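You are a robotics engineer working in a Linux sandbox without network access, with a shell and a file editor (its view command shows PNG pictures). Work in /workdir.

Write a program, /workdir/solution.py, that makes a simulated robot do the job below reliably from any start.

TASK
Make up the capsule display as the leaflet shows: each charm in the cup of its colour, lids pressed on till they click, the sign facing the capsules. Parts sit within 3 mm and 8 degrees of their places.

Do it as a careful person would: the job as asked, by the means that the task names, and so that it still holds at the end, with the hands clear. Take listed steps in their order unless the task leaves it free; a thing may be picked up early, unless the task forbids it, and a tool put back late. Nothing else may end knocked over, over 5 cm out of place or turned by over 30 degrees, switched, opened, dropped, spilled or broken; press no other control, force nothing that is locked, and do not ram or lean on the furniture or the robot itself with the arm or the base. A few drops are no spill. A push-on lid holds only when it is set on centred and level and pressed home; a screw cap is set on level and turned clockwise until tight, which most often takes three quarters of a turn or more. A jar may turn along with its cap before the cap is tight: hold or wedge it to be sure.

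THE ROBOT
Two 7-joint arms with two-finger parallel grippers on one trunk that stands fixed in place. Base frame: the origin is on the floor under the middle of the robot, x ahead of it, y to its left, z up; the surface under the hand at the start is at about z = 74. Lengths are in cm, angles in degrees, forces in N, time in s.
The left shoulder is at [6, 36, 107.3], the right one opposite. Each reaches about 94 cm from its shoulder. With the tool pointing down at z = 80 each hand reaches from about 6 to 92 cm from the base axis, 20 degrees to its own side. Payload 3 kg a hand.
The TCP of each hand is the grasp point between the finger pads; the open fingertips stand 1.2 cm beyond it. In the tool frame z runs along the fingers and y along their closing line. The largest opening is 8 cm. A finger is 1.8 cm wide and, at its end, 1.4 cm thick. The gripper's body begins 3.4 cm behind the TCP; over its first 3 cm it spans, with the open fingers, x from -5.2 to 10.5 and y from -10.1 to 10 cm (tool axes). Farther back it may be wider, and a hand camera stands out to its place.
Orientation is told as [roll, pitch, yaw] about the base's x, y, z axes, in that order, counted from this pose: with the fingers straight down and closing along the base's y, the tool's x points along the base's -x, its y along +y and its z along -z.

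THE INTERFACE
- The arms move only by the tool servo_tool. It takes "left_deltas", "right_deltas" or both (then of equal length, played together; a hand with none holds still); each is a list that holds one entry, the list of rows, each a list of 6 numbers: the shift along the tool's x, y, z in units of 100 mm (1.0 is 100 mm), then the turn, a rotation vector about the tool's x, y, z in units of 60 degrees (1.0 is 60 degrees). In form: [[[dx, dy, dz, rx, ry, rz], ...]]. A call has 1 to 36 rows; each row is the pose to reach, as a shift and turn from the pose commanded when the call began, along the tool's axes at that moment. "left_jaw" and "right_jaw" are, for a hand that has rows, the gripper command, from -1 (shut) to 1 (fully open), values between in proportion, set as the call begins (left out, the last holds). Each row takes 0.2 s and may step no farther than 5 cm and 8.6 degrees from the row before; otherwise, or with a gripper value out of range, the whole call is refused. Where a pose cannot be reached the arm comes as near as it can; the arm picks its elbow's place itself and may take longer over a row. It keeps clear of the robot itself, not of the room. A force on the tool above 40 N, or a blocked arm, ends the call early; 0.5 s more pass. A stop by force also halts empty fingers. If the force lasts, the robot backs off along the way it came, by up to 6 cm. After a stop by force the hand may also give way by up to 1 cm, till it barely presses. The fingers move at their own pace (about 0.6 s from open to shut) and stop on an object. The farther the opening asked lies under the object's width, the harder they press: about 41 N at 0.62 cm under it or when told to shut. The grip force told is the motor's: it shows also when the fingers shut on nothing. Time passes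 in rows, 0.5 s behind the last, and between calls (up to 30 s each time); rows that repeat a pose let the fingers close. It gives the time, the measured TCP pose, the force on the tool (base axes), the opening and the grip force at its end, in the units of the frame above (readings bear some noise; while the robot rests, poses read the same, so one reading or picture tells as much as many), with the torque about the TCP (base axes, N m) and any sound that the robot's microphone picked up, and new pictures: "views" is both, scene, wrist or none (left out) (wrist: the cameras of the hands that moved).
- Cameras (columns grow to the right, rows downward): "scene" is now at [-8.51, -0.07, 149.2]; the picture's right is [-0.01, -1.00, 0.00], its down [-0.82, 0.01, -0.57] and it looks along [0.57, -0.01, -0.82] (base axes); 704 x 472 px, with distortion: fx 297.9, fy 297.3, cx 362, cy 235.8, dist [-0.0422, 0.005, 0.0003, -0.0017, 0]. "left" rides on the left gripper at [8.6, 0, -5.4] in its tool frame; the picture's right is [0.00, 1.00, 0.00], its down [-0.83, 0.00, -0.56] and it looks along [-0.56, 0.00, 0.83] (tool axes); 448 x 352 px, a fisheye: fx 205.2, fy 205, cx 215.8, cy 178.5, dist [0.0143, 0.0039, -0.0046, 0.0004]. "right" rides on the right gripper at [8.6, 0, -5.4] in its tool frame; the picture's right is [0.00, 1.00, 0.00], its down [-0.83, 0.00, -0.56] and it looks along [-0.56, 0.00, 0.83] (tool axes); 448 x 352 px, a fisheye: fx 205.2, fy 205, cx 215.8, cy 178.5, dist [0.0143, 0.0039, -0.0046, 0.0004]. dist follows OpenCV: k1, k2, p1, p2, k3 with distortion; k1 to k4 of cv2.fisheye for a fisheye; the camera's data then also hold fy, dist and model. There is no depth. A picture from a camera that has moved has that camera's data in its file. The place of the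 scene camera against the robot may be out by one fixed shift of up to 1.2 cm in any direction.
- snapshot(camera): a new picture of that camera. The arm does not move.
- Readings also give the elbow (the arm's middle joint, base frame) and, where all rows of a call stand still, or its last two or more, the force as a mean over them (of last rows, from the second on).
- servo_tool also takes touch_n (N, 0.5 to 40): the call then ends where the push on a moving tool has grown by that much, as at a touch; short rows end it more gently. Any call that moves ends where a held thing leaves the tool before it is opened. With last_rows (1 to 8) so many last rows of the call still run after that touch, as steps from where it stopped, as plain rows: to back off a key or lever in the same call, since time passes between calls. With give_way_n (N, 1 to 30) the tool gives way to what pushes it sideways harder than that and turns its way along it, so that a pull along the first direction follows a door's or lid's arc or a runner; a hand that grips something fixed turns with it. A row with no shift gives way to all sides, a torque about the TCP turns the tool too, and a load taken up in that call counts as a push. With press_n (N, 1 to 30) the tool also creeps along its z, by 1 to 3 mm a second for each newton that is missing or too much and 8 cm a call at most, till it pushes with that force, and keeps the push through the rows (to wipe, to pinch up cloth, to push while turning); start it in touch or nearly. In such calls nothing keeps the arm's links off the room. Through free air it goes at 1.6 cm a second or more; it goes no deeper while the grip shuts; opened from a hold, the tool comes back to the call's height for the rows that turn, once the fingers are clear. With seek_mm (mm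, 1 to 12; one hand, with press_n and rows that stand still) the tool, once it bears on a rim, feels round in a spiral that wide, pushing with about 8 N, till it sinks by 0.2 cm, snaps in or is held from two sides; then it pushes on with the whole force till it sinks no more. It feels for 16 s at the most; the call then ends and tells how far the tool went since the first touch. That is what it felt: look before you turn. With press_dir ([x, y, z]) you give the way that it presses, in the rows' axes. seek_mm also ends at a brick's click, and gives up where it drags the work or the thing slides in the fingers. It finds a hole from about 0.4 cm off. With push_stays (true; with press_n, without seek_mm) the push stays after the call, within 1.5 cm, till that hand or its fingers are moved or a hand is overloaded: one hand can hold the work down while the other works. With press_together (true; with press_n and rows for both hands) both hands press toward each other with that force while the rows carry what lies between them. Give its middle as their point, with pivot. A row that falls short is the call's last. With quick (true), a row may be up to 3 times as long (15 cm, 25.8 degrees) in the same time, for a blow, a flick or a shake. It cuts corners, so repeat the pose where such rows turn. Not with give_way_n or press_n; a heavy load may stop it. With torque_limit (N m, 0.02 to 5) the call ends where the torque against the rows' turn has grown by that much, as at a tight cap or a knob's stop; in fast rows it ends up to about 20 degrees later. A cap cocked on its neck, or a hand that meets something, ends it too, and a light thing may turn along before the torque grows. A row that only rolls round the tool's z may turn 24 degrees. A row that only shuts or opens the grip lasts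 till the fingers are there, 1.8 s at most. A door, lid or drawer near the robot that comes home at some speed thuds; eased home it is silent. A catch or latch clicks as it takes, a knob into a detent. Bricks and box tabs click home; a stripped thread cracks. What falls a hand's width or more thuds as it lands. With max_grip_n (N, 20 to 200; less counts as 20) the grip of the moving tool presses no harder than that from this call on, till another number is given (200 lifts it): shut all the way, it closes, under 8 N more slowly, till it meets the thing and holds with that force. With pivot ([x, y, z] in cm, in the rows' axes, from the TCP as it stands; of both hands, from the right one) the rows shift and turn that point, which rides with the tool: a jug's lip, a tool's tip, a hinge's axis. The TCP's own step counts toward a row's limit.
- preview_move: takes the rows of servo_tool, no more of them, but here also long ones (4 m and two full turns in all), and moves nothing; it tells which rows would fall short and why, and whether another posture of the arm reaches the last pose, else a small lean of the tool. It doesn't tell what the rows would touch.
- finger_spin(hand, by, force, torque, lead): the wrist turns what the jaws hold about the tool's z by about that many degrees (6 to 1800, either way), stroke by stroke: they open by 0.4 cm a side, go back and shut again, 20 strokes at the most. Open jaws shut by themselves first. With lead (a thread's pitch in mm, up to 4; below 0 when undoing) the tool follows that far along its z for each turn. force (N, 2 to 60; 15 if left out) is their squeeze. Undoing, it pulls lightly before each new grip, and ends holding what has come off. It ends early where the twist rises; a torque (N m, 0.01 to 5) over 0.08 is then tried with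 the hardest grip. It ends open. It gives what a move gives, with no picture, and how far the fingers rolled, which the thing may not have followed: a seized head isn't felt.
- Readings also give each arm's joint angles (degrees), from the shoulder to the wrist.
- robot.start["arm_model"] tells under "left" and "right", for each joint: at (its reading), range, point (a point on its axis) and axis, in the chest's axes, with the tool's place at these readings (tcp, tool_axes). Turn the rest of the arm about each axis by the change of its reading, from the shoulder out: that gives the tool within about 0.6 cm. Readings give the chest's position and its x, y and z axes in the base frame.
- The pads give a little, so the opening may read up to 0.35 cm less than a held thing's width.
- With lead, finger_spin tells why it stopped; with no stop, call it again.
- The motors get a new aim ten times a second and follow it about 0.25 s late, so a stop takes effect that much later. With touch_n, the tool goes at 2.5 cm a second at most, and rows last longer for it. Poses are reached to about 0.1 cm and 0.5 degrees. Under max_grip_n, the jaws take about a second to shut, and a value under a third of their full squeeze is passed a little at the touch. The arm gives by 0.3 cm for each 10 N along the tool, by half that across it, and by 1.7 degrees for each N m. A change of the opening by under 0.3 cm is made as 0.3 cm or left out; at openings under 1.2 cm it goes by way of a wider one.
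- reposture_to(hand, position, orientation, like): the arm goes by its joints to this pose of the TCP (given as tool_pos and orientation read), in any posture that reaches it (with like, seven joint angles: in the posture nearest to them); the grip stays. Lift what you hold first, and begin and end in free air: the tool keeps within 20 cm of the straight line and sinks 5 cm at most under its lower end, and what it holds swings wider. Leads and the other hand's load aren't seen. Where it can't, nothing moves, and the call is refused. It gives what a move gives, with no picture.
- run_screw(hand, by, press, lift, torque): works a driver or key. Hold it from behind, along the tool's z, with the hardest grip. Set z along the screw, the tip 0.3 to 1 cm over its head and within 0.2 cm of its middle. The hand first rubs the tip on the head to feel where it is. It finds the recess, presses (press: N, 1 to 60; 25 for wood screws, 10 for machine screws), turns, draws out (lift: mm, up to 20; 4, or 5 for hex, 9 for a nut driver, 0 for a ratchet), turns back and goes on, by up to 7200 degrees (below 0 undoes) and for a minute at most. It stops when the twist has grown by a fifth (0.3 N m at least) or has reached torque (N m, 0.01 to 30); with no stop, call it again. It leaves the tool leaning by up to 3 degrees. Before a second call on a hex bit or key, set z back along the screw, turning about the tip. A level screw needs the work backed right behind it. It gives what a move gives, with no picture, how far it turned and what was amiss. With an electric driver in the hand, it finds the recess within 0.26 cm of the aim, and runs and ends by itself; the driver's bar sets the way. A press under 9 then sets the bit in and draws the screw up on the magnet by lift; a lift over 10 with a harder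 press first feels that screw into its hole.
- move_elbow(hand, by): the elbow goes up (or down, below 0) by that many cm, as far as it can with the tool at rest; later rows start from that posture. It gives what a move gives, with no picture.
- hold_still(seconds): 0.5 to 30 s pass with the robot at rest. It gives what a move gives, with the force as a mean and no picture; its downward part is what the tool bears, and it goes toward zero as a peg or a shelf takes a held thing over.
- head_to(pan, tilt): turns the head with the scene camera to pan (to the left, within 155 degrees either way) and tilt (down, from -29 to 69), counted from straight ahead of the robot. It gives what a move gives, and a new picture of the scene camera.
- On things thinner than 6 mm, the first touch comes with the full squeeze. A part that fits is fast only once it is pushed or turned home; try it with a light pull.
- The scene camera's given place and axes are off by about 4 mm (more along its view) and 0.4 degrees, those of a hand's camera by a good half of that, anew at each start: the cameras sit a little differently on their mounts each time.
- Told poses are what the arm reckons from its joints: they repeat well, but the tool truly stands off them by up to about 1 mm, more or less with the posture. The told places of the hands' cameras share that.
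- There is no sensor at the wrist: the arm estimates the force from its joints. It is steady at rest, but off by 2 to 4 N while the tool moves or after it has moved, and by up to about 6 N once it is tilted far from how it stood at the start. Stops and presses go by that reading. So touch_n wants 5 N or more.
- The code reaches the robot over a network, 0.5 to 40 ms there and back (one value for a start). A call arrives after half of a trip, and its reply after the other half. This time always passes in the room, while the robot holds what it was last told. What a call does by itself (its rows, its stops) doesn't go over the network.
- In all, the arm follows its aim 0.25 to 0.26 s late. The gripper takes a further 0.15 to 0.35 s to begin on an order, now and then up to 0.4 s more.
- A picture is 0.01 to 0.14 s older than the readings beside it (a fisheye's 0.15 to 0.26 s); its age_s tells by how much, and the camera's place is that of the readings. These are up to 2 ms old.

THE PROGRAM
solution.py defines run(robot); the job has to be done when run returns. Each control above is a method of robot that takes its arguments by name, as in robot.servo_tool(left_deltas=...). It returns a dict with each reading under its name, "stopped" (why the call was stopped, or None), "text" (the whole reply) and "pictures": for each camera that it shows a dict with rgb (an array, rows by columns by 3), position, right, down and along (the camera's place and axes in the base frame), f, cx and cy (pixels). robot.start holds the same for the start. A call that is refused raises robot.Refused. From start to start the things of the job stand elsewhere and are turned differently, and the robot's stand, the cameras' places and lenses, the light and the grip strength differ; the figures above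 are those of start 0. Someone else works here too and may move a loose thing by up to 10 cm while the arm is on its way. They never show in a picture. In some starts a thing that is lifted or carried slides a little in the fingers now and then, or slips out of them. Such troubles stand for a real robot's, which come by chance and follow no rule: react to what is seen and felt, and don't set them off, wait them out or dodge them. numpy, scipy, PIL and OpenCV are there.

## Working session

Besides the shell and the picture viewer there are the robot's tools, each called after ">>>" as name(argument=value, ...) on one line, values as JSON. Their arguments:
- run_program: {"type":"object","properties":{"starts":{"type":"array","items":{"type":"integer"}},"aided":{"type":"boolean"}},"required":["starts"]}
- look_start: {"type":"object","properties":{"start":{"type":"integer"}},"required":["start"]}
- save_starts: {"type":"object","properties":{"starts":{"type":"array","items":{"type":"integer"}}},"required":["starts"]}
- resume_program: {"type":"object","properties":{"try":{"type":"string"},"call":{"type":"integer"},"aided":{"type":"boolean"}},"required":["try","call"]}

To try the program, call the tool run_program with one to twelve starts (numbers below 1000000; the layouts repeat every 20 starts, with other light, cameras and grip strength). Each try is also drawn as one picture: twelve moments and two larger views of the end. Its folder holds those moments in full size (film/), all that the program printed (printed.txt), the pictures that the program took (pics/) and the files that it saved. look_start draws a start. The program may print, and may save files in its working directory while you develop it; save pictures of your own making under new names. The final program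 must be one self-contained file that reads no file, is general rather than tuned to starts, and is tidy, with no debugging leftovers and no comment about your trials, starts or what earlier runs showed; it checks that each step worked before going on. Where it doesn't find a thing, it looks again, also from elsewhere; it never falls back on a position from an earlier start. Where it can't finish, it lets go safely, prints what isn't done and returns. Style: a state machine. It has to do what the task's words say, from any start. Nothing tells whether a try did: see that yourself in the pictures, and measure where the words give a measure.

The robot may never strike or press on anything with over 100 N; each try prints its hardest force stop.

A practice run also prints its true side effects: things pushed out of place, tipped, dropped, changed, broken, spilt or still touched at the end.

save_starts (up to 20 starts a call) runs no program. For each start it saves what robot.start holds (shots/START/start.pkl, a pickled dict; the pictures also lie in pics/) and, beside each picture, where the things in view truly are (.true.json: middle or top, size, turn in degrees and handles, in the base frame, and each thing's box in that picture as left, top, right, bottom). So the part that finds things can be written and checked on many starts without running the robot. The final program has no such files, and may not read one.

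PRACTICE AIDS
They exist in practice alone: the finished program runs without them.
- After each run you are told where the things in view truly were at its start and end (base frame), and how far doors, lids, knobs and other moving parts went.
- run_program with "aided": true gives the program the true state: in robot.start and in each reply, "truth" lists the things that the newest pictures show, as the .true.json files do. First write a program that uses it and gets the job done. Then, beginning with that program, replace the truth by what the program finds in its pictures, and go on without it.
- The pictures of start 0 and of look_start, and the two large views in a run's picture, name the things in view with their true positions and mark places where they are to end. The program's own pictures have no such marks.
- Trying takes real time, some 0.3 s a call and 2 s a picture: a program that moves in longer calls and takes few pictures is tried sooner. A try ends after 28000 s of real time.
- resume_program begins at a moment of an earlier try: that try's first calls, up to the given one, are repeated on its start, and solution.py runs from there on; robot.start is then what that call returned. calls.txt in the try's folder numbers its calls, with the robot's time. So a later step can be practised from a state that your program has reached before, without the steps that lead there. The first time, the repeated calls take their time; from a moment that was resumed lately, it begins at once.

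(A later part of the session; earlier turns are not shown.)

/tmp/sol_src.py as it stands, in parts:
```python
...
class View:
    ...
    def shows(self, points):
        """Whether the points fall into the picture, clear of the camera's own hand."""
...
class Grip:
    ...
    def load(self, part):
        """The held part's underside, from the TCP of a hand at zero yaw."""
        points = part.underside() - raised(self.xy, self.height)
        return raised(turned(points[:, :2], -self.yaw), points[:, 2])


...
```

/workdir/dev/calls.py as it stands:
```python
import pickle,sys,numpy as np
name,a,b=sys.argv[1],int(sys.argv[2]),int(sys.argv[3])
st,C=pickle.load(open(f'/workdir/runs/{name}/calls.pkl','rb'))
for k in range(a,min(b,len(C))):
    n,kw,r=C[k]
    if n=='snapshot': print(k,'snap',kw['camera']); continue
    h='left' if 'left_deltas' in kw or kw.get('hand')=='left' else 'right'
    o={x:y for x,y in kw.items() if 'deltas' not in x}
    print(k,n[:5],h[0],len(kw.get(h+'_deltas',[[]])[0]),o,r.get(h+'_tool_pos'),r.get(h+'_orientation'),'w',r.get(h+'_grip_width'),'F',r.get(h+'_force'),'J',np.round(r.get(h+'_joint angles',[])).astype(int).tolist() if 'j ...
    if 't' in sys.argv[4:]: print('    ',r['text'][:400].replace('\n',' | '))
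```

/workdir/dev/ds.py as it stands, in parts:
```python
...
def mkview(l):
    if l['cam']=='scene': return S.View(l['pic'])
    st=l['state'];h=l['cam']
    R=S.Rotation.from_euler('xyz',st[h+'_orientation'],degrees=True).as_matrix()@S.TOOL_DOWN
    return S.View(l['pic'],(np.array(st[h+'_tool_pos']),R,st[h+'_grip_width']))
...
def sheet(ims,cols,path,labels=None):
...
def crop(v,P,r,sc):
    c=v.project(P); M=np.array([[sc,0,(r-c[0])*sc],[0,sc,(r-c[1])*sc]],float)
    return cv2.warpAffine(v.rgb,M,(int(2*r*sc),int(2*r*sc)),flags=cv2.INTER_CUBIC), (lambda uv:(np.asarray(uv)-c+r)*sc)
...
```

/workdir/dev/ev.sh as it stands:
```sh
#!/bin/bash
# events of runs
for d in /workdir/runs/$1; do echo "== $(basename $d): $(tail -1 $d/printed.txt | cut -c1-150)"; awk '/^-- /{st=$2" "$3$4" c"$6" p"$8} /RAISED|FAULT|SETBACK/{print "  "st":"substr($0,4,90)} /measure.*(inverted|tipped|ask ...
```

>>> run_program(starts=[40012,41033,42054,43075,44096,45117,46138,47159,48168,49184,50204,51225])

```text
start 40012: the program ran to its end; ended at 974 s after 526 calls; force stops 0; side effects: none; picture: runs/037_start40012/film.png
truly, at the start (base frame, cm): capsule display block middle [60.3, -9.1, 75.2], turned -90.0 degrees; capsule cup middle [50.9, 18.2, 75.3], turned -74.0 degrees; heart charm middle [50.8, -21.6, 74.6], turned -102.0 degrees; capsule cup middle [39.4, -0.1, 75.3], turned -29.0 degrees; star charm middle [70.2, -9.6, 74.6], turned 49.0 degrees; capsule cup middle [43.7, 15.8, 75.3], turned 175.0 degrees; dice charm middle [43.9, 6.5, 74.8], turned 50.0 degrees; capsule cup middle [69.6, 18.3, 75.3], turned 164.0 degrees; bear charm middle [49.7, -4.4, 74.6], turned -23.0 degrees; capsule sign middle [57.5, -34.3, 78.8], turned -78.0 degrees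; capsule lid middle [41.9, -22.2, 75.3], turned 172.0 degrees; capsule lid middle [44.7, -32.5, 75.3], turned -151.0 degrees; capsule lid middle [43.2, -9.8, 75.3], turned -156.0 degrees; capsule lid middle [78.1, -33.1, 75.3], turned 39.0 degrees; sign rest middle [57.5, -34.3, 75.1], turned -78.0 degrees; screw-on key ring middle [49.9, 31.5, 77.0], turned -90.0 degrees
truly, at the end (base frame, cm): capsule display block middle [60.4, -9.3, 75.2], turned -90.0 degrees; capsule cup middle [58.6, 0.9, 76.7], turned -73.0 degrees; heart charm middle [58.5, 0.9, 76.4], turned -90.0 degrees; capsule cup middle [58.6, -5.8, 76.7], turned -30.0 degrees; star charm middle [58.8, -5.8, 76.4], turned -90.0 degrees; capsule cup middle [58.7, -12.7, 76.7], turned 174.0 degrees; dice charm middle [58.7, -12.6, 76.6], turned -90.0 degrees; capsule cup middle [58.7, -19.5, 76.7], turned 164.0 degrees; capsule sign middle [64.2, -9.2, 79.6], turned -90.0 degrees; capsule lid middle [58.6, -5.8, 78.9], turned 171.0 degrees; capsule lid middle [58.7, -12.7, 79.0], turned -135.0 degrees; capsule lid middle [58.6, 0.8, 79.0], turned -156.0 degrees; capsule lid middle [58.7, -19.5, 78.9], turned 32.0 degrees; letter bead middle [49.9, 45.4, 75.6], turned -95.0 degrees; flower bead middle [49.9, 40.8, 75.4], turned -90.0 degrees; bead bar middle [58.5, 58.5, 81.0], turned -90.0 degrees
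Setback in carry (cup of the green capsule): stopped in row 10 (left hand): the held thing left the tool
The display is made up.

start 41033: the program ran to its end; ended at 807 s after 411 calls; force stops 0; side effects: none; picture: runs/037_start41033/film.png
truly, at the start (base frame, cm): capsule display block middle [53.4, -3.0, 75.2], turned 91.0 degrees; capsule cup middle [32.8, 21.6, 75.3], turned 84.0 degrees; heart charm middle [57.3, 22.7, 74.6], turned -159.0 degrees; capsule cup middle [27.6, 10.5, 75.3], turned 7.0 degrees; star charm middle [37.8, -14.9, 74.6], turned 34.0 degrees; capsule cup middle [44.4, 31.4, 75.3], turned -53.0 degrees; dice charm middle [37.8, -19.1, 74.8], turned 170.0 degrees; capsule cup middle [45.2, 19.6, 75.3], turned 96.0 degrees; bear charm middle [63.8, 28.8, 74.6], turned -140.0 degrees; capsule sign middle [48.2, -26.6, 78.8], turned -90.0 degrees; capsule lid middle [29.7, -30.4, 75.3], turned -124.0 degrees; capsule lid middle [40.1, -28.0, 75.3], turned 99.0 degrees; capsule lid middle [28.8, -19.9, 75.3], turned -104.0 degrees; capsule lid middle [39.8, -4.6, 75.3], turned 130.0 degrees; sign rest middle [48.2, -26.6, 75.1], turned -90.0 degrees; leaflet middle [76.7, -6.8, 87.3], turned -79.0 degrees
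truly, at the end (base frame, cm): capsule display block middle [54.2, -3.1, 75.2], turned 88.0 degrees; capsule cup middle [55.6, -13.4, 76.7], turned 82.0 degrees; capsule cup middle [55.8, -6.6, 76.7], turned 13.0 degrees; star charm middle [55.6, -6.6, 76.4], turned 88.0 degrees; capsule cup middle [56.1, 0.2, 76.7], turned -46.0 degrees; dice charm middle [56.1, 0.2, 76.6], turned 88.0 degrees; capsule cup middle [56.5, 6.9, 76.7], turned -77.0 degrees; bear charm middle [56.4, 7.0, 76.4], turned 89.0 degrees; capsule sign middle [50.4, -2.8, 79.6], turned 88.0 degrees; capsule lid middle [56.6, 6.9, 79.0], turned -97.0 degrees; capsule lid middle [55.8, -6.6, 78.9], turned 148.0 degrees; capsule lid middle [56.1, 0.2, 79.0], turned -107.0 degrees; capsule lid middle [55.6, -13.4, 79.0], turned 136.0 degrees; letter bead middle [39.9, 55.4, 75.6], turned -95.0 degrees; flower bead middle [39.9, 50.8, 75.4], turned -90.0 degrees; letter bead middle [45.5, 50.8, 75.6], turned -93.0 degrees
Setback in carry (charm of the green capsule): stopped in row 7 (left hand): the held thing left the tool
The display is made up.

start 42054: the program ran to its end; ended at 754 s after 419 calls; force stops 0; side effects: none; picture: runs/037_start42054/film.png
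truly, at the start (base frame, cm): capsule display block middle [57.0, 18.2, 75.2], turned -79.0 degrees; capsule cup middle [40.3, 37.9, 75.3], turned 74.0 degrees; heart charm middle [48.3, 40.0, 74.6], turned -175.0 degrees; capsule cup middle [42.2, 17.1, 75.3], turned 82.0 degrees; star charm middle [62.1, 48.6, 74.6], turned 101.0 degrees; capsule cup middle [42.7, 27.0, 75.3], turned 124.0 degrees; dice charm middle [33.4, -1.8, 74.8], turned -114.0 degrees; capsule cup middle [57.0, 37.7, 75.3], turned 168.0 degrees; bear charm middle [53.9, -1.3, 74.6], turned 158.0 degrees; capsule sign middle [61.5, -8.0, 78.8], turned -86.0 degrees; capsule lid middle [32.2, 25.4, 75.3], turned -40.0 degrees; capsule lid middle [40.9, -8.9, 75.3], turned 139.0 degrees; capsule lid middle [49.1, -18.0, 75.3], turned 1.0 degrees; capsule lid middle [38.5, 6.3, 75.3], turned -41.0 degrees; leaflet middle [78.7, 16.6, 87.3], turned -89.0 degrees; sign rest middle [61.5, -8.0, 75.1], turned -86.0 degrees
truly, at the end (base frame, cm): capsule display block middle [57.1, 18.2, 75.2], turned -79.0 degrees; capsule cup middle [53.4, 27.9, 76.7], turned 77.0 degrees; heart charm middle [53.4, 27.9, 76.4], turned -75.0 degrees; capsule cup middle [54.7, 21.3, 76.7], turned 84.0 degrees; star charm middle [54.8, 21.2, 76.4], turned -79.0 degrees; capsule cup middle [55.9, 14.5, 76.7], turned 125.0 degrees; dice charm middle [55.9, 14.5, 76.6], turned -79.0 degrees; capsule cup middle [57.2, 7.9, 76.7], turned 168.0 degrees; bear charm middle [57.3, 7.9, 76.4], turned -79.0 degrees; capsule sign middle [60.8, 18.8, 79.6], turned -79.0 degrees; capsule lid middle [54.7, 21.3, 79.0], turned -38.0 degrees; capsule lid middle [56.0, 14.5, 79.0], turned 148.0 degrees; capsule lid middle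 [57.2, 7.9, 78.9], turned 0.0 degrees; capsule lid middle [53.4, 27.9, 79.0], turned -39.0 degrees; screw-on key ring middle [44.9, 56.5, 77.0], turned -90.0 degrees; star bead middle [45.1, 61.2, 75.4], turned -90.0 degrees
The display is made up.

start 43075: the program ran to its end; ended at 739 s after 393 calls; force stops 0; side effects: none; picture: runs/037_start43075/film.png
truly, at the start (base frame, cm): capsule display block middle [50.9, 11.6, 75.2], turned -93.0 degrees; capsule cup middle [47.0, 32.7, 75.3], turned -29.0 degrees; heart charm middle [27.9, -17.0, 74.6], turned 77.0 degrees; capsule cup middle [33.8, 30.7, 75.3], turned 89.0 degrees; star charm middle [61.0, -1.1, 74.6], turned 94.0 degrees; capsule cup middle [37.8, 17.3, 75.3], turned 29.0 degrees; dice charm middle [29.4, 10.4, 74.8], turned 101.0 degrees; capsule cup middle [31.8, 52.4, 75.3], turned -88.0 degrees; bear charm middle [38.0, -12.5, 74.6], turned -5.0 degrees; capsule sign middle [56.0, -13.8, 78.8], turned -84.0 degrees; capsule lid middle [59.8, -23.3, 75.3], turned -174.0 degrees; capsule lid middle [37.6, 4.8, 75.3], turned 17.0 degrees; capsule lid middle [37.3, -6.1, 75.3], turned 106.0 degrees; capsule lid middle [41.5, -19.0, 75.3], turned -120.0 degrees; sign rest middle [56.0, -13.8, 75.1], turned -84.0 degrees; bead loop middle [89.9, 34.5, 104.1], turned -86.0 degrees
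truly, at the end (base frame, cm): capsule display block middle [50.9, 11.4, 75.2], turned -93.0 degrees; capsule cup middle [49.8, 21.7, 76.7], turned -32.0 degrees; heart charm middle [49.7, 21.8, 76.4], turned -94.0 degrees; capsule cup middle [49.4, 14.9, 76.7], turned 85.0 degrees; star charm middle [49.5, 14.9, 76.4], turned -94.0 degrees; capsule cup middle [49.0, 8.2, 76.7], turned 36.0 degrees; dice charm middle [49.0, 8.4, 76.6], turned -92.0 degrees; capsule cup middle [48.5, 1.4, 76.7], turned -32.0 degrees; bear charm middle [48.5, 1.5, 76.4], turned -94.0 degrees; capsule sign middle [54.7, 11.3, 79.6], turned -93.0 degrees; capsule lid middle [48.5, 1.4, 79.0], turned -178.0 degrees; capsule lid middle [49.8, 21.7, 79.0], turned 23.0 degrees; capsule lid middle [49.3, 14.9, 79.0], turned 112.0 degrees; capsule lid middle [49.0, 8.2, 78.9], turned -112.0 degrees; screw-on key ring middle [39.9, 51.5, 77.0], turned -90.0 degrees; star bead middle [40.0, 56.2, 75.4], turned -90.0 degrees
The display is made up.

start 44096: the program ran to its end; ended at 768 s after 384 calls; force stops 0; side effects: none; picture: runs/037_start44096/film.png
truly, at the start (base frame, cm): capsule display block middle [56.7, 12.4, 75.2], turned 89.0 degrees; capsule cup middle [31.7, 17.3, 75.3], turned 0.0 degrees; heart charm middle [40.9, 18.2, 74.6], turned 2.0 degrees; capsule cup middle [34.2, 25.6, 75.3], turned 96.0 degrees; star charm middle [52.7, -6.7, 74.6], turned 101.0 degrees; capsule cup middle [34.9, -8.6, 75.3], turned -172.0 degrees; dice charm middle [64.1, -14.9, 74.8], turned 145.0 degrees; capsule cup middle [33.8, 42.1, 75.3], turned -112.0 degrees; bear charm middle [42.7, 38.0, 74.6], turned -151.0 degrees; capsule sign middle [57.1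, -17.2, 78.8], turned -73.0 degrees; capsule lid middle [40.1, 6.9, 75.3], turned 119.0 degrees; capsule lid middle [33.1, -25.1, 75.3], turned 54.0 degrees; capsule lid middle [41.9, -16.4, 75.3], turned -81.0 degrees; capsule lid middle [44.5, -4.0, 75.3], turned 73.0 degrees; sign rest middle [57.1, -17.2, 75.1], turned -73.0 degrees; screw-on key ring middle [44.9, 46.5, 77.0], turned -90.0 degrees
truly, at the end (base frame, cm): capsule display block middle [56.7, 12.4, 75.2], turned 89.0 degrees; capsule cup middle [58.4, 2.2, 76.7], turned -1.0 degrees; heart charm middle [58.4, 2.3, 76.4], turned 89.0 degrees; capsule cup middle [58.5, 8.9, 76.7], turned 96.0 degrees; capsule cup middle [58.5, 15.8, 76.7], turned -173.0 degrees; capsule cup middle [58.6, 22.6, 76.7], turned -112.0 degrees; capsule sign middle [52.9, 12.5, 79.6], turned 89.0 degrees; capsule lid middle [58.4, 2.2, 79.0], turned 119.0 degrees; capsule lid middle [58.7, 22.6, 79.0], turned 53.0 degrees; capsule lid middle [58.5, 15.8, 79.0], turned -81.0 degrees; capsule lid middle [58.5, 9.0, 79.0], turned 73.0 degrees; screw-on key ring middle [44.9, 46.5, 77.0], turned -90.0 degrees; star bead middle [45.0, 51.2, 75.4], turned -90.0 degrees; flower bead middle [44.9, 55.8, 75.4], turned -90.0 degrees; letter bead middle [44.9, 60.4, 75.6], turned -95.0 degrees; spare bead middle [50.5, 51.2, 75.6], turned -86.0 degrees
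The display is made up.

start 45117: the program ran to its end; ended at 951 s after 517 calls; force stops 0; side effects: none; picture: runs/037_start45117/film.png
truly, at the start (base frame, cm): capsule display block middle [56.3, 4.0, 75.2], turned -94.0 degrees; capsule cup middle [33.8, 17.6, 75.3], turned 0.0 degrees; heart charm middle [44.6, 5.9, 74.6], turned -110.0 degrees; capsule cup middle [38.5, 33.6, 75.3], turned 150.0 degrees; star charm middle [45.7, 0.8, 74.6], turned -165.0 degrees; capsule cup middle [43.9, 14.0, 75.3], turned 109.0 degrees; dice charm middle [35.7, 4.0, 74.8], turned -170.0 degrees; capsule cup middle [53.5, 25.4, 75.3], turned -156.0 degrees; bear charm middle [43.7, -16.1, 74.6], turned 147.0 degrees; capsule sign middle [51.2, -17.6, 78.8], turned -85.0 degrees; capsule lid middle [41.7, -23.1, 75.3], turned -31.0 degrees; capsule lid middle [59.0, -29.4, 75.3], turned 171.0 degrees; capsule lid middle [34.1, -7.4, 75.3], turned -71.0 degrees; capsule lid middle [68.1, -26.1, 75.3], turned 27.0 degrees; sign rest middle [51.2, -17.6, 75.1], turned -85.0 degrees; cracked bead middle [56.1, 41.6, 75.6], turned -95.0 degrees
truly, at the end (base frame, cm): capsule display block middle [56.2, 3.6, 75.2], turned -95.0 degrees; capsule cup middle [55.4, 14.0, 76.7], turned -4.0 degrees; heart charm middle [55.3, 14.0, 76.4], turned -95.0 degrees; capsule cup middle [54.6, 7.2, 76.7], turned 156.0 degrees; star charm middle [54.7, 7.1, 76.4], turned -95.0 degrees; capsule cup middle [54.2, 0.4, 76.7], turned 114.0 degrees; dice charm middle [54.2, 0.5, 76.6], turned -95.0 degrees; capsule cup middle [53.6, -6.5, 76.7], turned -165.0 degrees; bear charm middle [53.7, -6.3, 76.4], turned -96.0 degrees; capsule sign middle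 [60.0, 3.3, 79.6], turned -95.0 degrees; capsule lid middle [54.7, 7.1, 79.0], turned -20.0 degrees; capsule lid middle [53.6, -6.5, 79.0], turned -132.0 degrees; capsule lid middle [55.4, 14.0, 79.0], turned -66.0 degrees; capsule lid middle [54.2, 0.4, 78.9], turned 32.0 degrees; letter bead middle [44.9, 55.4, 75.6], turned -95.0 degrees; flower bead middle [44.9, 50.8, 75.4], turned -90.0 degrees
The display is made up.

start 46138: the program ran to its end; ended at 799 s after 434 calls; force stops 0; side effects: none; picture: runs/037_start46138/film.png
truly, at the start (base frame, cm): capsule display block middle [64.3, -12.7, 75.2], turned -22.0 degrees; capsule cup middle [56.9, 16.1, 75.3], turned -3.0 degrees; heart charm middle [75.4, -26.7, 74.6], turned -159.0 degrees; capsule cup middle [50.4, 32.8, 75.3], turned 73.0 degrees; star charm middle [51.2, 16.1, 74.6], turned -116.0 degrees; capsule cup middle [49.4, 8.3, 75.3], turned 128.0 degrees; dice charm middle [50.5, 1.9, 74.8], turned -111.0 degrees; capsule cup middle [63.7, 5.2, 75.3], turned -130.0 degrees; bear charm middle [69.8, 12.2, 74.6], turned -94.0 degrees; capsule sign middle [74.8, -34.5, 78.8], turned -54.0 degrees; capsule lid middle [49.4, -39.3, 75.3], turned -81.0 degrees; capsule lid middle [64.1, -30.1, 75.3], turned 121.0 degrees; capsule lid middle [55.8, -30.2, 75.3], turned -139.0 degrees; capsule lid middle [47.7, -31.3, 75.3], turned -163.0 degrees; screw-on key ring middle [59.9, 31.5, 77.0], turned -90.0 degrees; star bead middle [60.0, 36.2, 75.4], turned -90.0 degrees
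truly, at the end (base frame, cm): capsule display block middle [64.3, -12.7, 75.2], turned -22.0 degrees; capsule cup middle [54.2, -10.5, 76.7], turned -6.0 degrees; capsule cup middle [60.5, -13.0, 76.7], turned 71.0 degrees; capsule cup middle [66.8, -15.7, 76.7], turned 135.0 degrees; capsule cup middle [73.0, -18.2, 76.7], turned -133.0 degrees; bear charm middle [73.1, -18.2, 76.4], turned -23.0 degrees; capsule sign middle [65.8, -9.2, 79.6], turned -22.0 degrees; capsule lid middle [73.0, -18.2, 79.0], turned -82.0 degrees; capsule lid middle [54.2, -10.5, 79.0], turned 120.0 degrees; capsule lid middle [60.6, -13.0, 79.0], turned -140.0 degrees; capsule lid middle [66.8, -15.6, 79.0], turned -155.0 degrees; letter bead middle [59.9, 45.4, 75.6], turned -95.0 degrees; flower bead middle [59.9, 40.8, 75.4], turned -90.0 degrees; star bead middle [60.0, 36.2, 75.4], turned -90.0 degrees; spare bead middle [65.5, 45.4, 75.6], turned -89.0 degrees; bead bar middle [68.5, 58.5, 81.0], turned -90.0 degrees
The display is made up.

start 47159: the program ran to its end; ended at 800 s after 431 calls; force stops 0; side effects: none; picture: runs/037_start47159/film.png
truly, at the start (base frame, cm): capsule display block middle [62.0, -2.0, 75.2], turned -89.0 degrees; capsule cup middle [68.8, 26.7, 75.3], turned 56.0 degrees; heart charm middle [51.3, 1.6, 74.6], turned 101.0 degrees; capsule cup middle [49.5, 31.6, 75.3], turned -180.0 degrees; star charm middle [62.1, 24.6, 74.6], turned 80.0 degrees; capsule cup middle [43.0, 24.9, 75.3], turned 77.0 degrees; dice charm middle [44.6, 0.8, 74.8], turned -21.0 degrees; capsule cup middle [46.6, 16.4, 75.3], turned 71.0 degrees; bear charm middle [49.3, -16.6, 74.6], turned 36.0 degrees; capsule sign middle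 [74.9, -22.7, 78.8], turned -108.0 degrees; capsule lid middle [41.1, -9.1, 75.3], turned 142.0 degrees; capsule lid middle [43.0, -33.0, 75.3], turned -90.0 degrees; capsule lid middle [51.7, -28.1, 75.3], turned -153.0 degrees; capsule lid middle [39.3, -19.7, 75.3], turned 145.0 degrees; leaflet middle [84.7, 12.2, 87.3], turned -88.0 degrees; cracked bead middle [61.1, 41.6, 75.6], turned -95.0 degrees
truly, at the end (base frame, cm): capsule display block middle [62.0, -2.1, 75.2], turned -89.0 degrees; capsule cup middle [60.1, 8.1, 76.7], turned 57.0 degrees; capsule cup middle [60.2, 1.2, 76.7], turned -174.0 degrees; capsule cup middle [60.2, -5.5, 76.7], turned 78.0 degrees; capsule cup middle [60.4, -12.3, 76.7], turned 73.0 degrees; bear charm middle [60.5, -12.3, 76.4], turned -88.0 degrees; capsule sign middle [65.8, -2.0, 79.6], turned -89.0 degrees; capsule lid middle [60.1, 8.1, 79.0], turned 145.0 degrees; capsule lid middle [60.4, -12.3, 79.0], turned -89.0 degrees; capsule lid middle [60.2, -5.5, 79.0], turned -154.0 degrees; capsule lid middle [60.2, 1.3, 79.0], turned 146.0 degrees; letter bead middle [49.9, 55.4, 75.6], turned -95.0 degrees; flower bead middle [49.9, 50.8, 75.4], turned -90.0 degrees; star bead middle [50.0, 46.2, 75.4], turned -90.0 degrees; screw-on key ring middle [49.9, 41.5, 77.0], turned -90.0 degrees; letter bead middle [55.5, 50.8, 75.6], turned -93.0 degrees
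Setback in carry (cup of the yellow capsule): stopped in row 8 (left hand): the held thing left the tool
The display is made up.

start 48168: the program ran to its end; ended at 750 s after 404 calls; force stops 0; side effects: none; picture: runs/037_start48168/film.png
truly, at the start (base frame, cm): capsule display block middle [50.3, 0.8, 75.2], turned -92.0 degrees; capsule cup middle [37.0, 20.0, 75.3], turned 158.0 degrees; heart charm middle [26.0, 10.3, 74.6], turned -34.0 degrees; capsule cup middle [27.9, 17.7, 75.3], turned -5.0 degrees; star charm middle [35.6, -5.8, 74.6], turned 118.0 degrees; capsule cup middle [27.0, -4.1, 75.3], turned 147.0 degrees; dice charm middle [40.9, -2.2, 74.8], turned 41.0 degrees; capsule cup middle [33.7, 6.8, 75.3], turned -134.0 degrees; bear charm middle [51.4, -16.7, 74.6], turned 42.0 degrees; capsule sign middle [56.9, -28.0, 78.8], turned -88.0 degrees; capsule lid middle [38.6, -12.3, 75.3], turned -16.0 degrees; capsule lid middle [35.1, -20.2, 75.3], turned 81.0 degrees; capsule lid middle [38.6, -28.3, 75.3], turned -104.0 degrees; capsule lid middle [60.7, -18.0, 75.3], turned -95.0 degrees; leaflet middle [74.8, 14.8, 87.3], turned -99.0 degrees; sign rest middle [56.9, -28.0, 75.1], turned -88.0 degrees
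truly, at the end (base frame, cm): capsule display block middle [50.3, 0.7, 75.2], turned -92.0 degrees; capsule cup middle [48.8, 11.0, 76.7], turned 157.0 degrees; heart charm middle [48.7, 11.0, 76.4], turned -92.0 degrees; capsule cup middle [48.5, 4.1, 76.7], turned -8.0 degrees; star charm middle [48.8, 4.0, 76.4], turned -93.0 degrees; capsule cup middle [48.4, -2.6, 76.7], turned 144.0 degrees; dice charm middle [48.4, -2.7, 76.6], turned -95.0 degrees; capsule cup middle [48.3, -9.4, 76.7], turned -136.0 degrees; bear charm middle [48.4, -9.4, 76.4], turned -91.0 degrees; capsule sign middle [54.1, 0.6, 79.6], turned -92.0 degrees; capsule lid middle [48.8, 10.9, 79.0], turned -7.0 degrees; capsule lid middle [48.4, -2.6, 78.9], turned 78.0 degrees; capsule lid middle [48.3, -9.4, 78.9], turned -107.0 degrees; capsule lid middle [48.5, 4.1, 79.0], turned -67.0 degrees; letter bead middle [39.9, 55.4, 75.6], turned -95.0 degrees; flower bead middle [39.9, 50.8, 75.4], turned -90.0 degrees
The display is made up.

start 49184: the program ran to its end; ended at 890 s after 473 calls; force stops 0; side effects: none; picture: runs/037_start49184/film.png
truly, at the start (base frame, cm): capsule display block middle [49.5, 1.0, 75.2], turned -90.0 degrees; capsule cup middle [36.1, 25.4, 75.3], turned -170.0 degrees; heart charm middle [46.9, 18.5, 74.6], turned 83.0 degrees; capsule cup middle [32.1, 15.8, 75.3], turned -152.0 degrees; star charm middle [58.4, -12.7, 74.6], turned -135.0 degrees; capsule cup middle [35.1, 34.7, 75.3], turned -86.0 degrees; dice charm middle [51.9, -16.5, 74.8], turned -151.0 degrees; capsule cup middle [46.2, 28.8, 75.3], turned -138.0 degrees; bear charm middle [52.5, 21.2, 74.6], turned 14.0 degrees; capsule sign middle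 [54.6, -24.4, 78.8], turned -85.0 degrees; capsule lid middle [33.5, -6.0, 75.3], turned -14.0 degrees; capsule lid middle [34.8, -18.5, 75.3], turned -158.0 degrees; capsule lid middle [35.2, -28.6, 75.3], turned -113.0 degrees; capsule lid middle [55.4, -34.9, 75.3], turned -174.0 degrees; sign rest middle [54.6, -24.4, 75.1], turned -85.0 degrees; leaflet middle [76.4, -9.1, 87.3], turned -78.0 degrees
truly, at the end (base frame, cm): capsule display block middle [49.5, 0.9, 75.2], turned -90.0 degrees; capsule cup middle [47.8, 11.1, 76.7], turned -168.0 degrees; heart charm middle [47.7, 11.1, 76.4], turned -89.0 degrees; capsule cup middle [47.7, 4.4, 76.7], turned -155.0 degrees; star charm middle [47.9, 4.4, 76.4], turned -90.0 degrees; capsule cup middle [47.6, -2.5, 76.7], turned -80.0 degrees; dice charm middle [47.8, -2.5, 76.6], turned -90.0 degrees; capsule cup middle [47.6, -9.1, 76.7], turned -137.0 degrees; bear charm middle [47.7, -9.1, 76.4], turned -90.0 degrees; capsule sign middle [53.3, 1.0, 79.6], turned -90.0 degrees; capsule lid middle [47.8, 11.1, 79.0], turned -34.0 degrees; capsule lid middle [47.7, 4.4, 78.9], turned -159.0 degrees; capsule lid middle [47.6, -2.5, 79.0], turned -113.0 degrees; capsule lid middle [47.6, -9.1, 79.0], turned -175.0 degrees; letter bead middle [39.9, 55.4, 75.6], turned -95.0 degrees; flower bead middle [39.9, 50.8, 75.4], turned -90.0 degrees
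Setback in carry (charm of the green capsule): stopped in row 12 (left hand): the held thing left the tool
Setback in carry (charm of the green capsule): stopped in row 24 (left hand): the held thing left the tool
Setback in carry (lid of the pink capsule): stopped in row 11 (left hand): the held thing left the tool
The display is made up.

start 50204: the program ran to its end; ended at 975 s after 514 calls; force stops 0; side effects: none; picture: runs/037_start50204/film.png
truly, at the start (base frame, cm): capsule display block middle [49.5, 1.0, 75.2], turned -90.0 degrees; capsule cup middle [36.1, 25.3, 75.3], turned -170.0 degrees; heart charm middle [46.9, 18.5, 74.6], turned 83.0 degrees; capsule cup middle [32.1, 15.8, 75.3], turned -152.0 degrees; star charm middle [58.4, -12.7, 74.6], turned -135.0 degrees; capsule cup middle [35.2, 34.7, 75.3], turned -86.0 degrees; dice charm middle [51.9, -16.5, 74.8], turned -151.0 degrees; capsule cup middle [46.2, 28.8, 75.3], turned -139.0 degrees; bear charm middle [52.6, 21.2, 74.6], turned 14.0 degrees; capsule sign middle [54.6, -24.4, 78.8], turned -85.0 degrees; capsule lid middle [33.5, -6.0, 75.3], turned -14.0 degrees; capsule lid middle [34.8, -18.5, 75.3], turned -158.0 degrees; capsule lid middle [35.2, -28.6, 75.3], turned -113.0 degrees; capsule lid middle [55.4, -34.9, 75.3], turned -174.0 degrees; sign rest middle [54.6, -24.4, 75.1], turned -85.0 degrees; bead loop middle [89.9, 24.5, 104.1], turned -86.0 degrees
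truly, at the end (base frame, cm): capsule display block middle [49.5, 1.0, 75.2], turned -90.0 degrees; capsule cup middle [47.7, 11.2, 76.7], turned -170.0 degrees; heart charm middle [47.7, 11.1, 76.4], turned -90.0 degrees; capsule cup middle [47.8, 4.5, 76.7], turned -152.0 degrees; star charm middle [47.9, 4.4, 76.4], turned -90.0 degrees; capsule cup middle [47.8, -2.3, 76.7], turned -83.0 degrees; dice charm middle [47.8, -2.4, 76.6], turned -90.0 degrees; capsule cup middle [47.9, -9.3, 76.7], turned -135.0 degrees; bear charm middle [48.6, -9.2, 76.9], turned -91.0 degrees; capsule sign middle [53.3, 1.1, 79.6], turned -90.0 degrees; capsule lid middle [47.7, 11.2, 79.0], turned -15.0 degrees; capsule lid middle [47.8, 4.5, 78.9], turned -158.0 degrees; capsule lid middle [47.8, -2.3, 79.0], turned -103.0 degrees; capsule lid middle [47.9, -9.3, 78.9], turned -175.0 degrees; letter bead middle [39.9, 55.4, 75.6], turned -95.0 degrees; flower bead middle [39.9, 50.8, 75.4], turned -90.0 degrees
Setback in carry (charm of the green capsule): stopped in row 16 (left hand): the held thing left the tool
Not done: charm of the green capsule

start 51225: the program ran to its end; ended at 739 s after 391 calls; force stops 0; side effects: none; picture: runs/037_start51225/film.png
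truly, at the start (base frame, cm): capsule display block middle [54.5, -4.2, 75.2], turned -89.0 degrees; capsule cup middle [62.7, 28.8, 75.3], turned -171.0 degrees; heart charm middle [43.1, -6.3, 74.6], turned 41.0 degrees; capsule cup middle [64.9, -11.1, 75.3], turned -161.0 degrees; star charm middle [43.8, -0.7, 74.6], turned -70.0 degrees; capsule cup middle [46.7, 17.6, 75.3], turned 36.0 degrees; dice charm middle [52.2, -30.8, 74.8], turned 89.0 degrees; capsule cup middle [41.0, 6.0, 75.3], turned 45.0 degrees; bear charm middle [36.7, 25.2, 74.6], turned 51.0 degrees; capsule sign middle [63.0, -32.5, 78.8], turned -62.0 degrees; capsule lid middle [33.9, -12.1, 75.3], turned 66.0 degrees; capsule lid middle [33.9, -33.1, 75.3], turned -35.0 degrees; capsule lid middle [58.0, -22.5, 75.3], turned 0.0 degrees; capsule lid middle [41.3, -20.6, 75.3], turned -92.0 degrees; sign rest middle [63.0, -32.5, 75.1], turned -62.0 degrees; bead loop middle [94.9, 19.5, 104.1], turned -86.0 degrees
truly, at the end (base frame, cm): capsule display block middle [54.5, -4.3, 75.2], turned -89.0 degrees; capsule cup middle [52.7, 5.9, 76.7], turned -170.0 degrees; heart charm middle [52.6, 5.8, 76.4], turned -89.0 degrees; capsule cup middle [52.7, -1.0, 76.7], turned -119.0 degrees; star charm middle [52.9, -0.9, 76.4], turned -90.0 degrees; capsule cup middle [52.7, -7.7, 76.7], turned 36.0 degrees; dice charm middle [52.7, -7.6, 76.6], turned -89.0 degrees; capsule cup middle [52.9, -14.5, 76.7], turned 39.0 degrees; bear charm middle [53.0, -14.5, 76.4], turned -91.0 degrees; capsule sign middle [58.3, -4.2, 79.6], turned -89.0 degrees; capsule lid middle [52.8, -0.9, 79.0], turned 67.0 degrees; capsule lid middle [52.9, -14.5, 79.0], turned -36.0 degrees; capsule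 lid middle [52.7, 5.9, 79.0], turned -1.0 degrees; capsule lid middle [52.7, -7.7, 79.0], turned -92.0 degrees; letter bead middle [44.9, 50.4, 75.6], turned -95.0 degrees; flower bead middle [44.9, 45.8, 75.4], turned -90.0 degrees
The display is made up.
```

```bash
cd /workdir && dev/ev.sh '037*' 14; grep -n -A150 "locate ('charm', 'green')" runs/037_start50204/debug.txt | awk '/locate \(.lid/{exit} {print}' | cut -c1-200 | head -120
```

```text
== 037_start40012: The display is made up.
  carry (cup,green) c100 p31: RAISED stopped in row 10 (left hand): the held thing left the tool; the commanded pose is
  recover (cup,green) c101 p31: SETBACK 2 search
  search (cup,green) c102 p31: SETBACK 3 locate
  set_down (charm,pink) c140 p42: SETBACK 1 locate
  regrip_sign (sign,teal) c500 p128: SETBACK 1 line_up
== 037_start41033: The display is made up.
  line_up (cup,pink) c36 p13: SETBACK 1 find_block
  search (cup,green) c93 p28: SETBACK 1 locate
  carry (charm,green) c214 p62: RAISED stopped in row 7 (left hand): the held thing left the tool; the commanded pose is 
  recover (charm,green) c215 p62: SETBACK 2 search
  search (charm,green) c216 p62: SETBACK 3 locate
== 037_start42054: The display is made up.
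== 037_start43075: The display is made up.
  search (cup,green) c87 p27: SETBACK 1 locate
== 037_start44096: The display is made up.
  set_down (charm,blue) c178 p50: SETBACK 1 locate
== 037_start45117: The display is made up.
  set_down (charm,green) c201 p57: SETBACK 1 locate
== 037_start46138: The display is made up.
  set_down (charm,pink) c124 p38: SETBACK 1 locate
  set_down (charm,green) c231 p64: SETBACK 1 locate
== 037_start47159: The display is made up.
  carry (cup,yellow) c55 p19: RAISED stopped in row 8 (left hand): the held thing left the tool; the commanded pose is 
  recover (cup,yellow) c56 p19: SETBACK 2 search
  search (cup,yellow) c57 p19: SETBACK 3 locate
  set_down (charm,pink) c137 p42: SETBACK 1 locate
  locate (lid,pink) c265 p72: SETBACK 1 locate
== 037_start48168: The display is made up.
  set_down (charm,green) c206 p58: SETBACK 1 locate
== 037_start49184: The display is made up.
  check_charm (charm,yellow) c157 p45: SETBACK 1 search
  set_down (charm,blue) c209 p64: SETBACK 1 locate
  carry (charm,green) c245 p74: RAISED stopped in row 12 (left hand): the held thing left the tool; the commanded pose is
  recover (charm,green) c246 p74: SETBACK 2 search
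  search (charm,green) c247 p74: SETBACK 3 locate
  carry (charm,green) c260 p79: RAISED stopped in row 24 (left hand): the held thing left the tool; the commanded pose is
  recover (charm,green) c261 p79: SETBACK 5 check_charm
  check_charm (charm,green) c262 p79: SETBACK 6 search
  search (charm,green) c264 p80: SETBACK 7 locate
  carry (lid,pink) c306 p93: RAISED stopped in row 11 (left hand): the held thing left the tool; the commanded pose is
  recover (lid,pink) c307 p93: SETBACK 2 search
  search (lid,pink) c308 p93: SETBACK 3 locate
== 037_start50204: Not done: charm of the green capsule
  set_down (charm,blue) c187 p53: SETBACK 1 locate
  carry (charm,green) c226 p63: RAISED stopped in row 16 (left hand): the held thing left the tool; the commanded pose is
  recover (charm,green) c227 p63: SETBACK 2 search
  search (charm,green) c228 p63: SETBACK 3 locate
  check_charm (charm,green) c267 p72: SETBACK 4 search
== 037_start51225: The display is made up.
  approach (cup,yellow) c47 p16: measure cup [ 64.99 -11.25  74.     0.     0.     0.  ] None
  approach (cup,yellow) c47 p16: SETBACK 1 locate
  approach (lid,green) c323 p85: SETBACK 1 locate
173:-- locate ('charm', 'green') call 215 pic 59 t 416.7
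174-    measure charm [52.51 21.24 74.    0.    0.   13.4 ] upright
175--- plan ('charm', 'green') call 217 pic 60 t 420.9
176-    move upright left Grip(yaw=270, xy=(0, 0.1), height=1.9, width=2.0, force=20.0, penalty=0.0, pitch=0.0, play=1.5) -76.6 2.0 -180.11 1.6 None
177--- approach ('charm', 'green') call 217 pic 60 t 420.9
178-    measure charm [52.57 21.26 74.    0.    0.   14.16] upright
179-    still there [-0.03 -0.06  0.    0.    0.    0.  ] 0.63
180--- take ('charm', 'green') call 221 pic 62 t 427.2
181-    gripped [-0.01 -0.01 -0.04] 1.89 17.0
182--- carry ('charm', 'green') call 226 pic 63 t 434.9
183-    RAISED stopped in row 16 (left hand): the held thing left the tool; the commanded pose is now the measured one 
184--- recover ('charm', 'green') call 227 pic 63 t 438.5
185-    SETBACK 2 search
186--- search ('charm', 'green') call 228 pic 63 t 439.8
187-    SETBACK 3 locate
188:-- locate ('charm', 'green') call 230 pic 64 t 442.3
189-    measure charm [ 39.19  15.32  74.     0.     0.   319.84] upright
190--- plan ('charm', 'green') call 232 pic 65 t 444.4
191-    move upright left Grip(yaw=90, xy=(0, 0.1), height=1.9, width=2.0, force=20.0, penalty=0.0, pitch=0.0, play=1.5) 49.84 1.76 -0.11 1.6 None
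192--- approach ('charm', 'green') call 232 pic 65 t 444.4
193-    measure charm [ 39.16  15.27  74.     0.     0.   319.43] upright
194-    still there [0.09 0.12 0.   0.   0.   0.  ] 0.8
195--- take ('charm', 'green') call 236 pic 67 t 453.9
196-    gripped [-0.01 -0.03  0.  ] 1.89 16.9
197--- carry ('charm', 'green') call 241 pic 68 t 462.1
198-    carried 80.9 1.89
199--- line_up ('charm', 'green') call 242 pic 68 t 467.9
200-    block [ 0.01 -0.05  0.    0.    0.   -0.1 ] 0.96
201--- drop_charm ('charm', 'green') call 244 pic 69 t 468.8
202-    down [-0.07  0.07  1.75] False [0.5, -1.1, 1.5]
203--- check_charm ('charm', 'green') call 249 pic 69 t 476.1
204-    block [-0.07  0.04  0.    0.    0.    0.16] 1.0
205-    charm in [0.09 0.01] [-0.14  0.4 ] -106.89 0.57 inverted
206--- nudge_charm ('charm', 'green') call 251 pic 70 t 479.1
207-    nudge -0.21 1 0.8 [1.2, -1.8, 0.1]
208--- check_charm ('charm', 'green') call 255 pic 70 t 488.8
209-    block [0.   0.01 0.   0.   0.   0.01] 1.0
210-    charm in [0.12 0.04] [ 0.13 -0.21] 129.24 0.5 inverted
211--- nudge_charm ('charm', 'green') call 257 pic 71 t 491.2
212-    nudge -50.21 1 0.79 [1.0, -1.5, 0.8]
213--- check_charm ('charm', 'green') call 261 pic 71 t 500.8
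214-    block [-0.05  0.01  0.    0.    0.   -0.01] 1.0
215-    charm in [ 0.16 -0.03] [-0.07  0.18] -109.61 0.7 inverted
216--- nudge_charm ('charm', 'green') call 263 pic 72 t 503.0
217-    nudge -0.21 1 0.79 [0.2, -1.1, 0.2]
218--- check_charm ('charm', 'green') call 267 pic 72 t 512.6
219-    block [ 0.04 -0.02  0.    0.    0.   -0.05] 1.0
220-    charm in [0.12 0.01] [ 0.11 -0.05] -58.76 0.47 inverted
221-    SETBACK 4 search
222--- search ('charm', 'green') call 269 pic 73 t 514.8
223--- check ('charm', 'green') call 291 pic 83 t 563.5
224--- check_charm ('charm', 'green') call 291 pic 83 t 563.5
225-    block [ 0.01 -0.    0.    0.    0.    0.03] 1.0
226-    charm in [0.12 0.02] [ 0.16 -0.06] 130.44 0.67 inverted
227--- nudge_charm ('charm', 'green') call 293 pic 84 t 566.9
228-    nudge -45.0 1 0.84 [0.7, -0.3, 2.2]
229--- check_charm ('charm', 'green') call 297 pic 84 t 577.3
230-    block [ 0.01  0.    0.    0.    0.   -0.02] 1.0
231-    charm in [0.15 0.04] [-0.19  0.11] -113.45 0.58 inverted
232--- nudge_charm ('charm', 'green') call 299 pic 85 t 579.5
233-    nudge 5.0 1 0.85 [0.0, 0.2, 4.0]
234--- check_charm ('charm', 'green') call 303 pic 85 t 589.0
235-    block [ 0.03  0.01  0.    0.    0.   -0.01] 1.0
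236-    charm in [0.13 0.05] [ 0.21 -0.11] 34.65 0.63 inverted
237--- nudge_charm ('charm', 'green') call 305 pic 86 t 591.2
238-    nudge -45.0 1 0.84 [0.6, 0.2, 2.2]
239--- check_charm ('charm', 'green') call 309 pic 86 t 600.7
240-    block [-0.03 -0.03  0.    0.    0.    0.07] 1.0
241-    charm in [0.14 0.08] [-0.12  0.11] 150.41 0.47 inverted
242--- nudge_charm ('charm', 'green') call 311 pic 87 t 602.9
243-    nudge -10.35 1 1.04 [0.0, 1.0, 1.6]
244--- check_charm ('charm', 'green') call 315 pic 87 t 612.3
245-    block [ 0.    0.    0.    0.    0.   -0.01] 1.0
246-    charm in [-0.16 -0.13] [0.31 0.3 ] 4.36 0.47 inverted
247--- nudge_charm ('charm', 'green') call 317 pic 88 t 614.7
248-    nudge -10.35 1 0.85 [-0.4, 0.0, 3.4]
249--- check_charm ('charm', 'green') call 321 pic 88 t 624.6
250-    block [ 0.01 -0.    0.    0.    0.   -0.  ] 1.0
251-    charm in [-0.01 -0.02] [-0.57 -0.15] -133.41 0.48 inverted
252--- choose ('charm', 'green') call 323 pic 89 t 626.8
```

```bash
cd /workdir/dev && cat > t_v.py <<'E'
from ds import *
run,a,b=sys.argv[1],int(sys.argv[2]),int(sys.argv[3]); P=np.array(sys.argv[4:7],float); r=int(sys.argv[7]) if len(sys.argv)>7 else 60
L=pickle.load(open(f'/workdir/runs/{run}/log.pkl','rb')); ims=[];lab=[]
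for k in range(a,min(b,len(L))):
    l=L[k]
    if l['cam']=='scene': continue
    v=mkview(l)
    if not v.shows(P): continue
    ims.append(crop(v,P,r,130/r)[0]); lab.append(f"{k} {l['tag'][:16]}")
sheet(ims,min(5,len(ims)),'/workdir/v/a.png',lab)
E
python t_v.py 037_start50204 67 90 47.8 -9.2 77 55; python calls.py 037_start50204 236 256 | cut -c1-220
```

```text
236 servo l 4 {'left_jaw': -0.125} [39.22, 15.34, 78.37] [0.0, 0.1, 49.4] w 3.42 F [0.9, -0.9, 0.9] J   
237 servo l 1 {} [39.22, 15.39, 77.47] [0.0, 0.1, 49.4] w 3.42 F [1.1, -1.1, 0.0] J   
238 servo l 5 {'touch_n': 7.0} [39.21, 15.33, 75.89] [0.0, 0.1, 49.4] w 3.42 F [1.0, -0.2, -0.1] J   
239 servo l 8 {'max_grip_n': 20.0, 'left_jaw': -1.0} [39.21, 15.32, 75.9] [0.0, 0.1, 49.4] w 1.89 F [1.1, -0.1, -0.3] J   
240 snap left
241 servo l 26 {} [47.89, -9.14, 80.9] [-0.1, 0.0, -0.1] w 1.89 F [0.3, -1.6, -1.4] J   
242 snap left
243 servo l 2 {} [47.78, -9.16, 80.7] [-0.1, 0.0, -0.1] w 1.89 F [1.2, -1.3, -1.0] J   
244 servo l 4 {'touch_n': 6.0} [47.88, -9.22, 80.33] [-0.1, 0.0, -0.1] w 1.89 F [1.3, -0.9, -0.3] J   
245 servo l 4 {'touch_n': 6.0} [47.88, -9.25, 79.79] [-0.1, 0.0, -0.1] w 1.89 F [0.9, -0.6, -0.1] J   
246 servo l 4 {'touch_n': 6.0} [47.76, -9.12, 79.43] [-0.1, 0.0, -0.1] w 1.89 F [0.5, -1.1, 1.5] J   
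247 servo l 5 {'left_jaw': -0.41500000000000004} [47.76, -9.11, 79.44] [-0.1, 0.0, -0.1] w 2.38 F [0.6, -1.1, 1.3] J   
248 servo l 5 {} [47.78, -9.11, 83.41] [-0.1, 0.0, -0.1] w 2.38 F [0.7, -1.1, -2.0] J   
249 servo l 8 {'left_jaw': 1.0} [55.36, -9.23, 83.01] [-0.1, 0.0, -0.1] w 7.98 F [0.7, -2.7, -0.7] J   
250 snap left
251 servo l 8 {'left_jaw': 1.0} [47.9, -14.1, 80.31] [-0.1, 0.0, -0.1] w 7.98 F [2.3, -1.6, 0.8] J   
252 servo l 8 {'touch_n': 5.0} [47.9, -14.16, 79.08] [0.0, 0.0, -0.1] w 7.98 F [1.2, -1.8, 0.1] J  stopped in row 7 (left hand): the force on the tool changed by as much 
253 servo l 16 {'press_n': 5.0} [44.19, -11.95, 79.02] [0.4, -0.3, -50.0] w 7.98 F [-0.9, -1.6, 4.2] J   
254 servo l 6 {} [44.09, -11.89, 81.7] [-0.2, -0.1, -50.0] w 7.98 F [0.5, -1.7, -1.2] J   
255 servo l 9 {'left_jaw': 1.0} [52.6, -14.96, 82.95] [-0.2, -0.1, -50.0] w 7.98 F [0.6, -0.6, -1.4] J   
```

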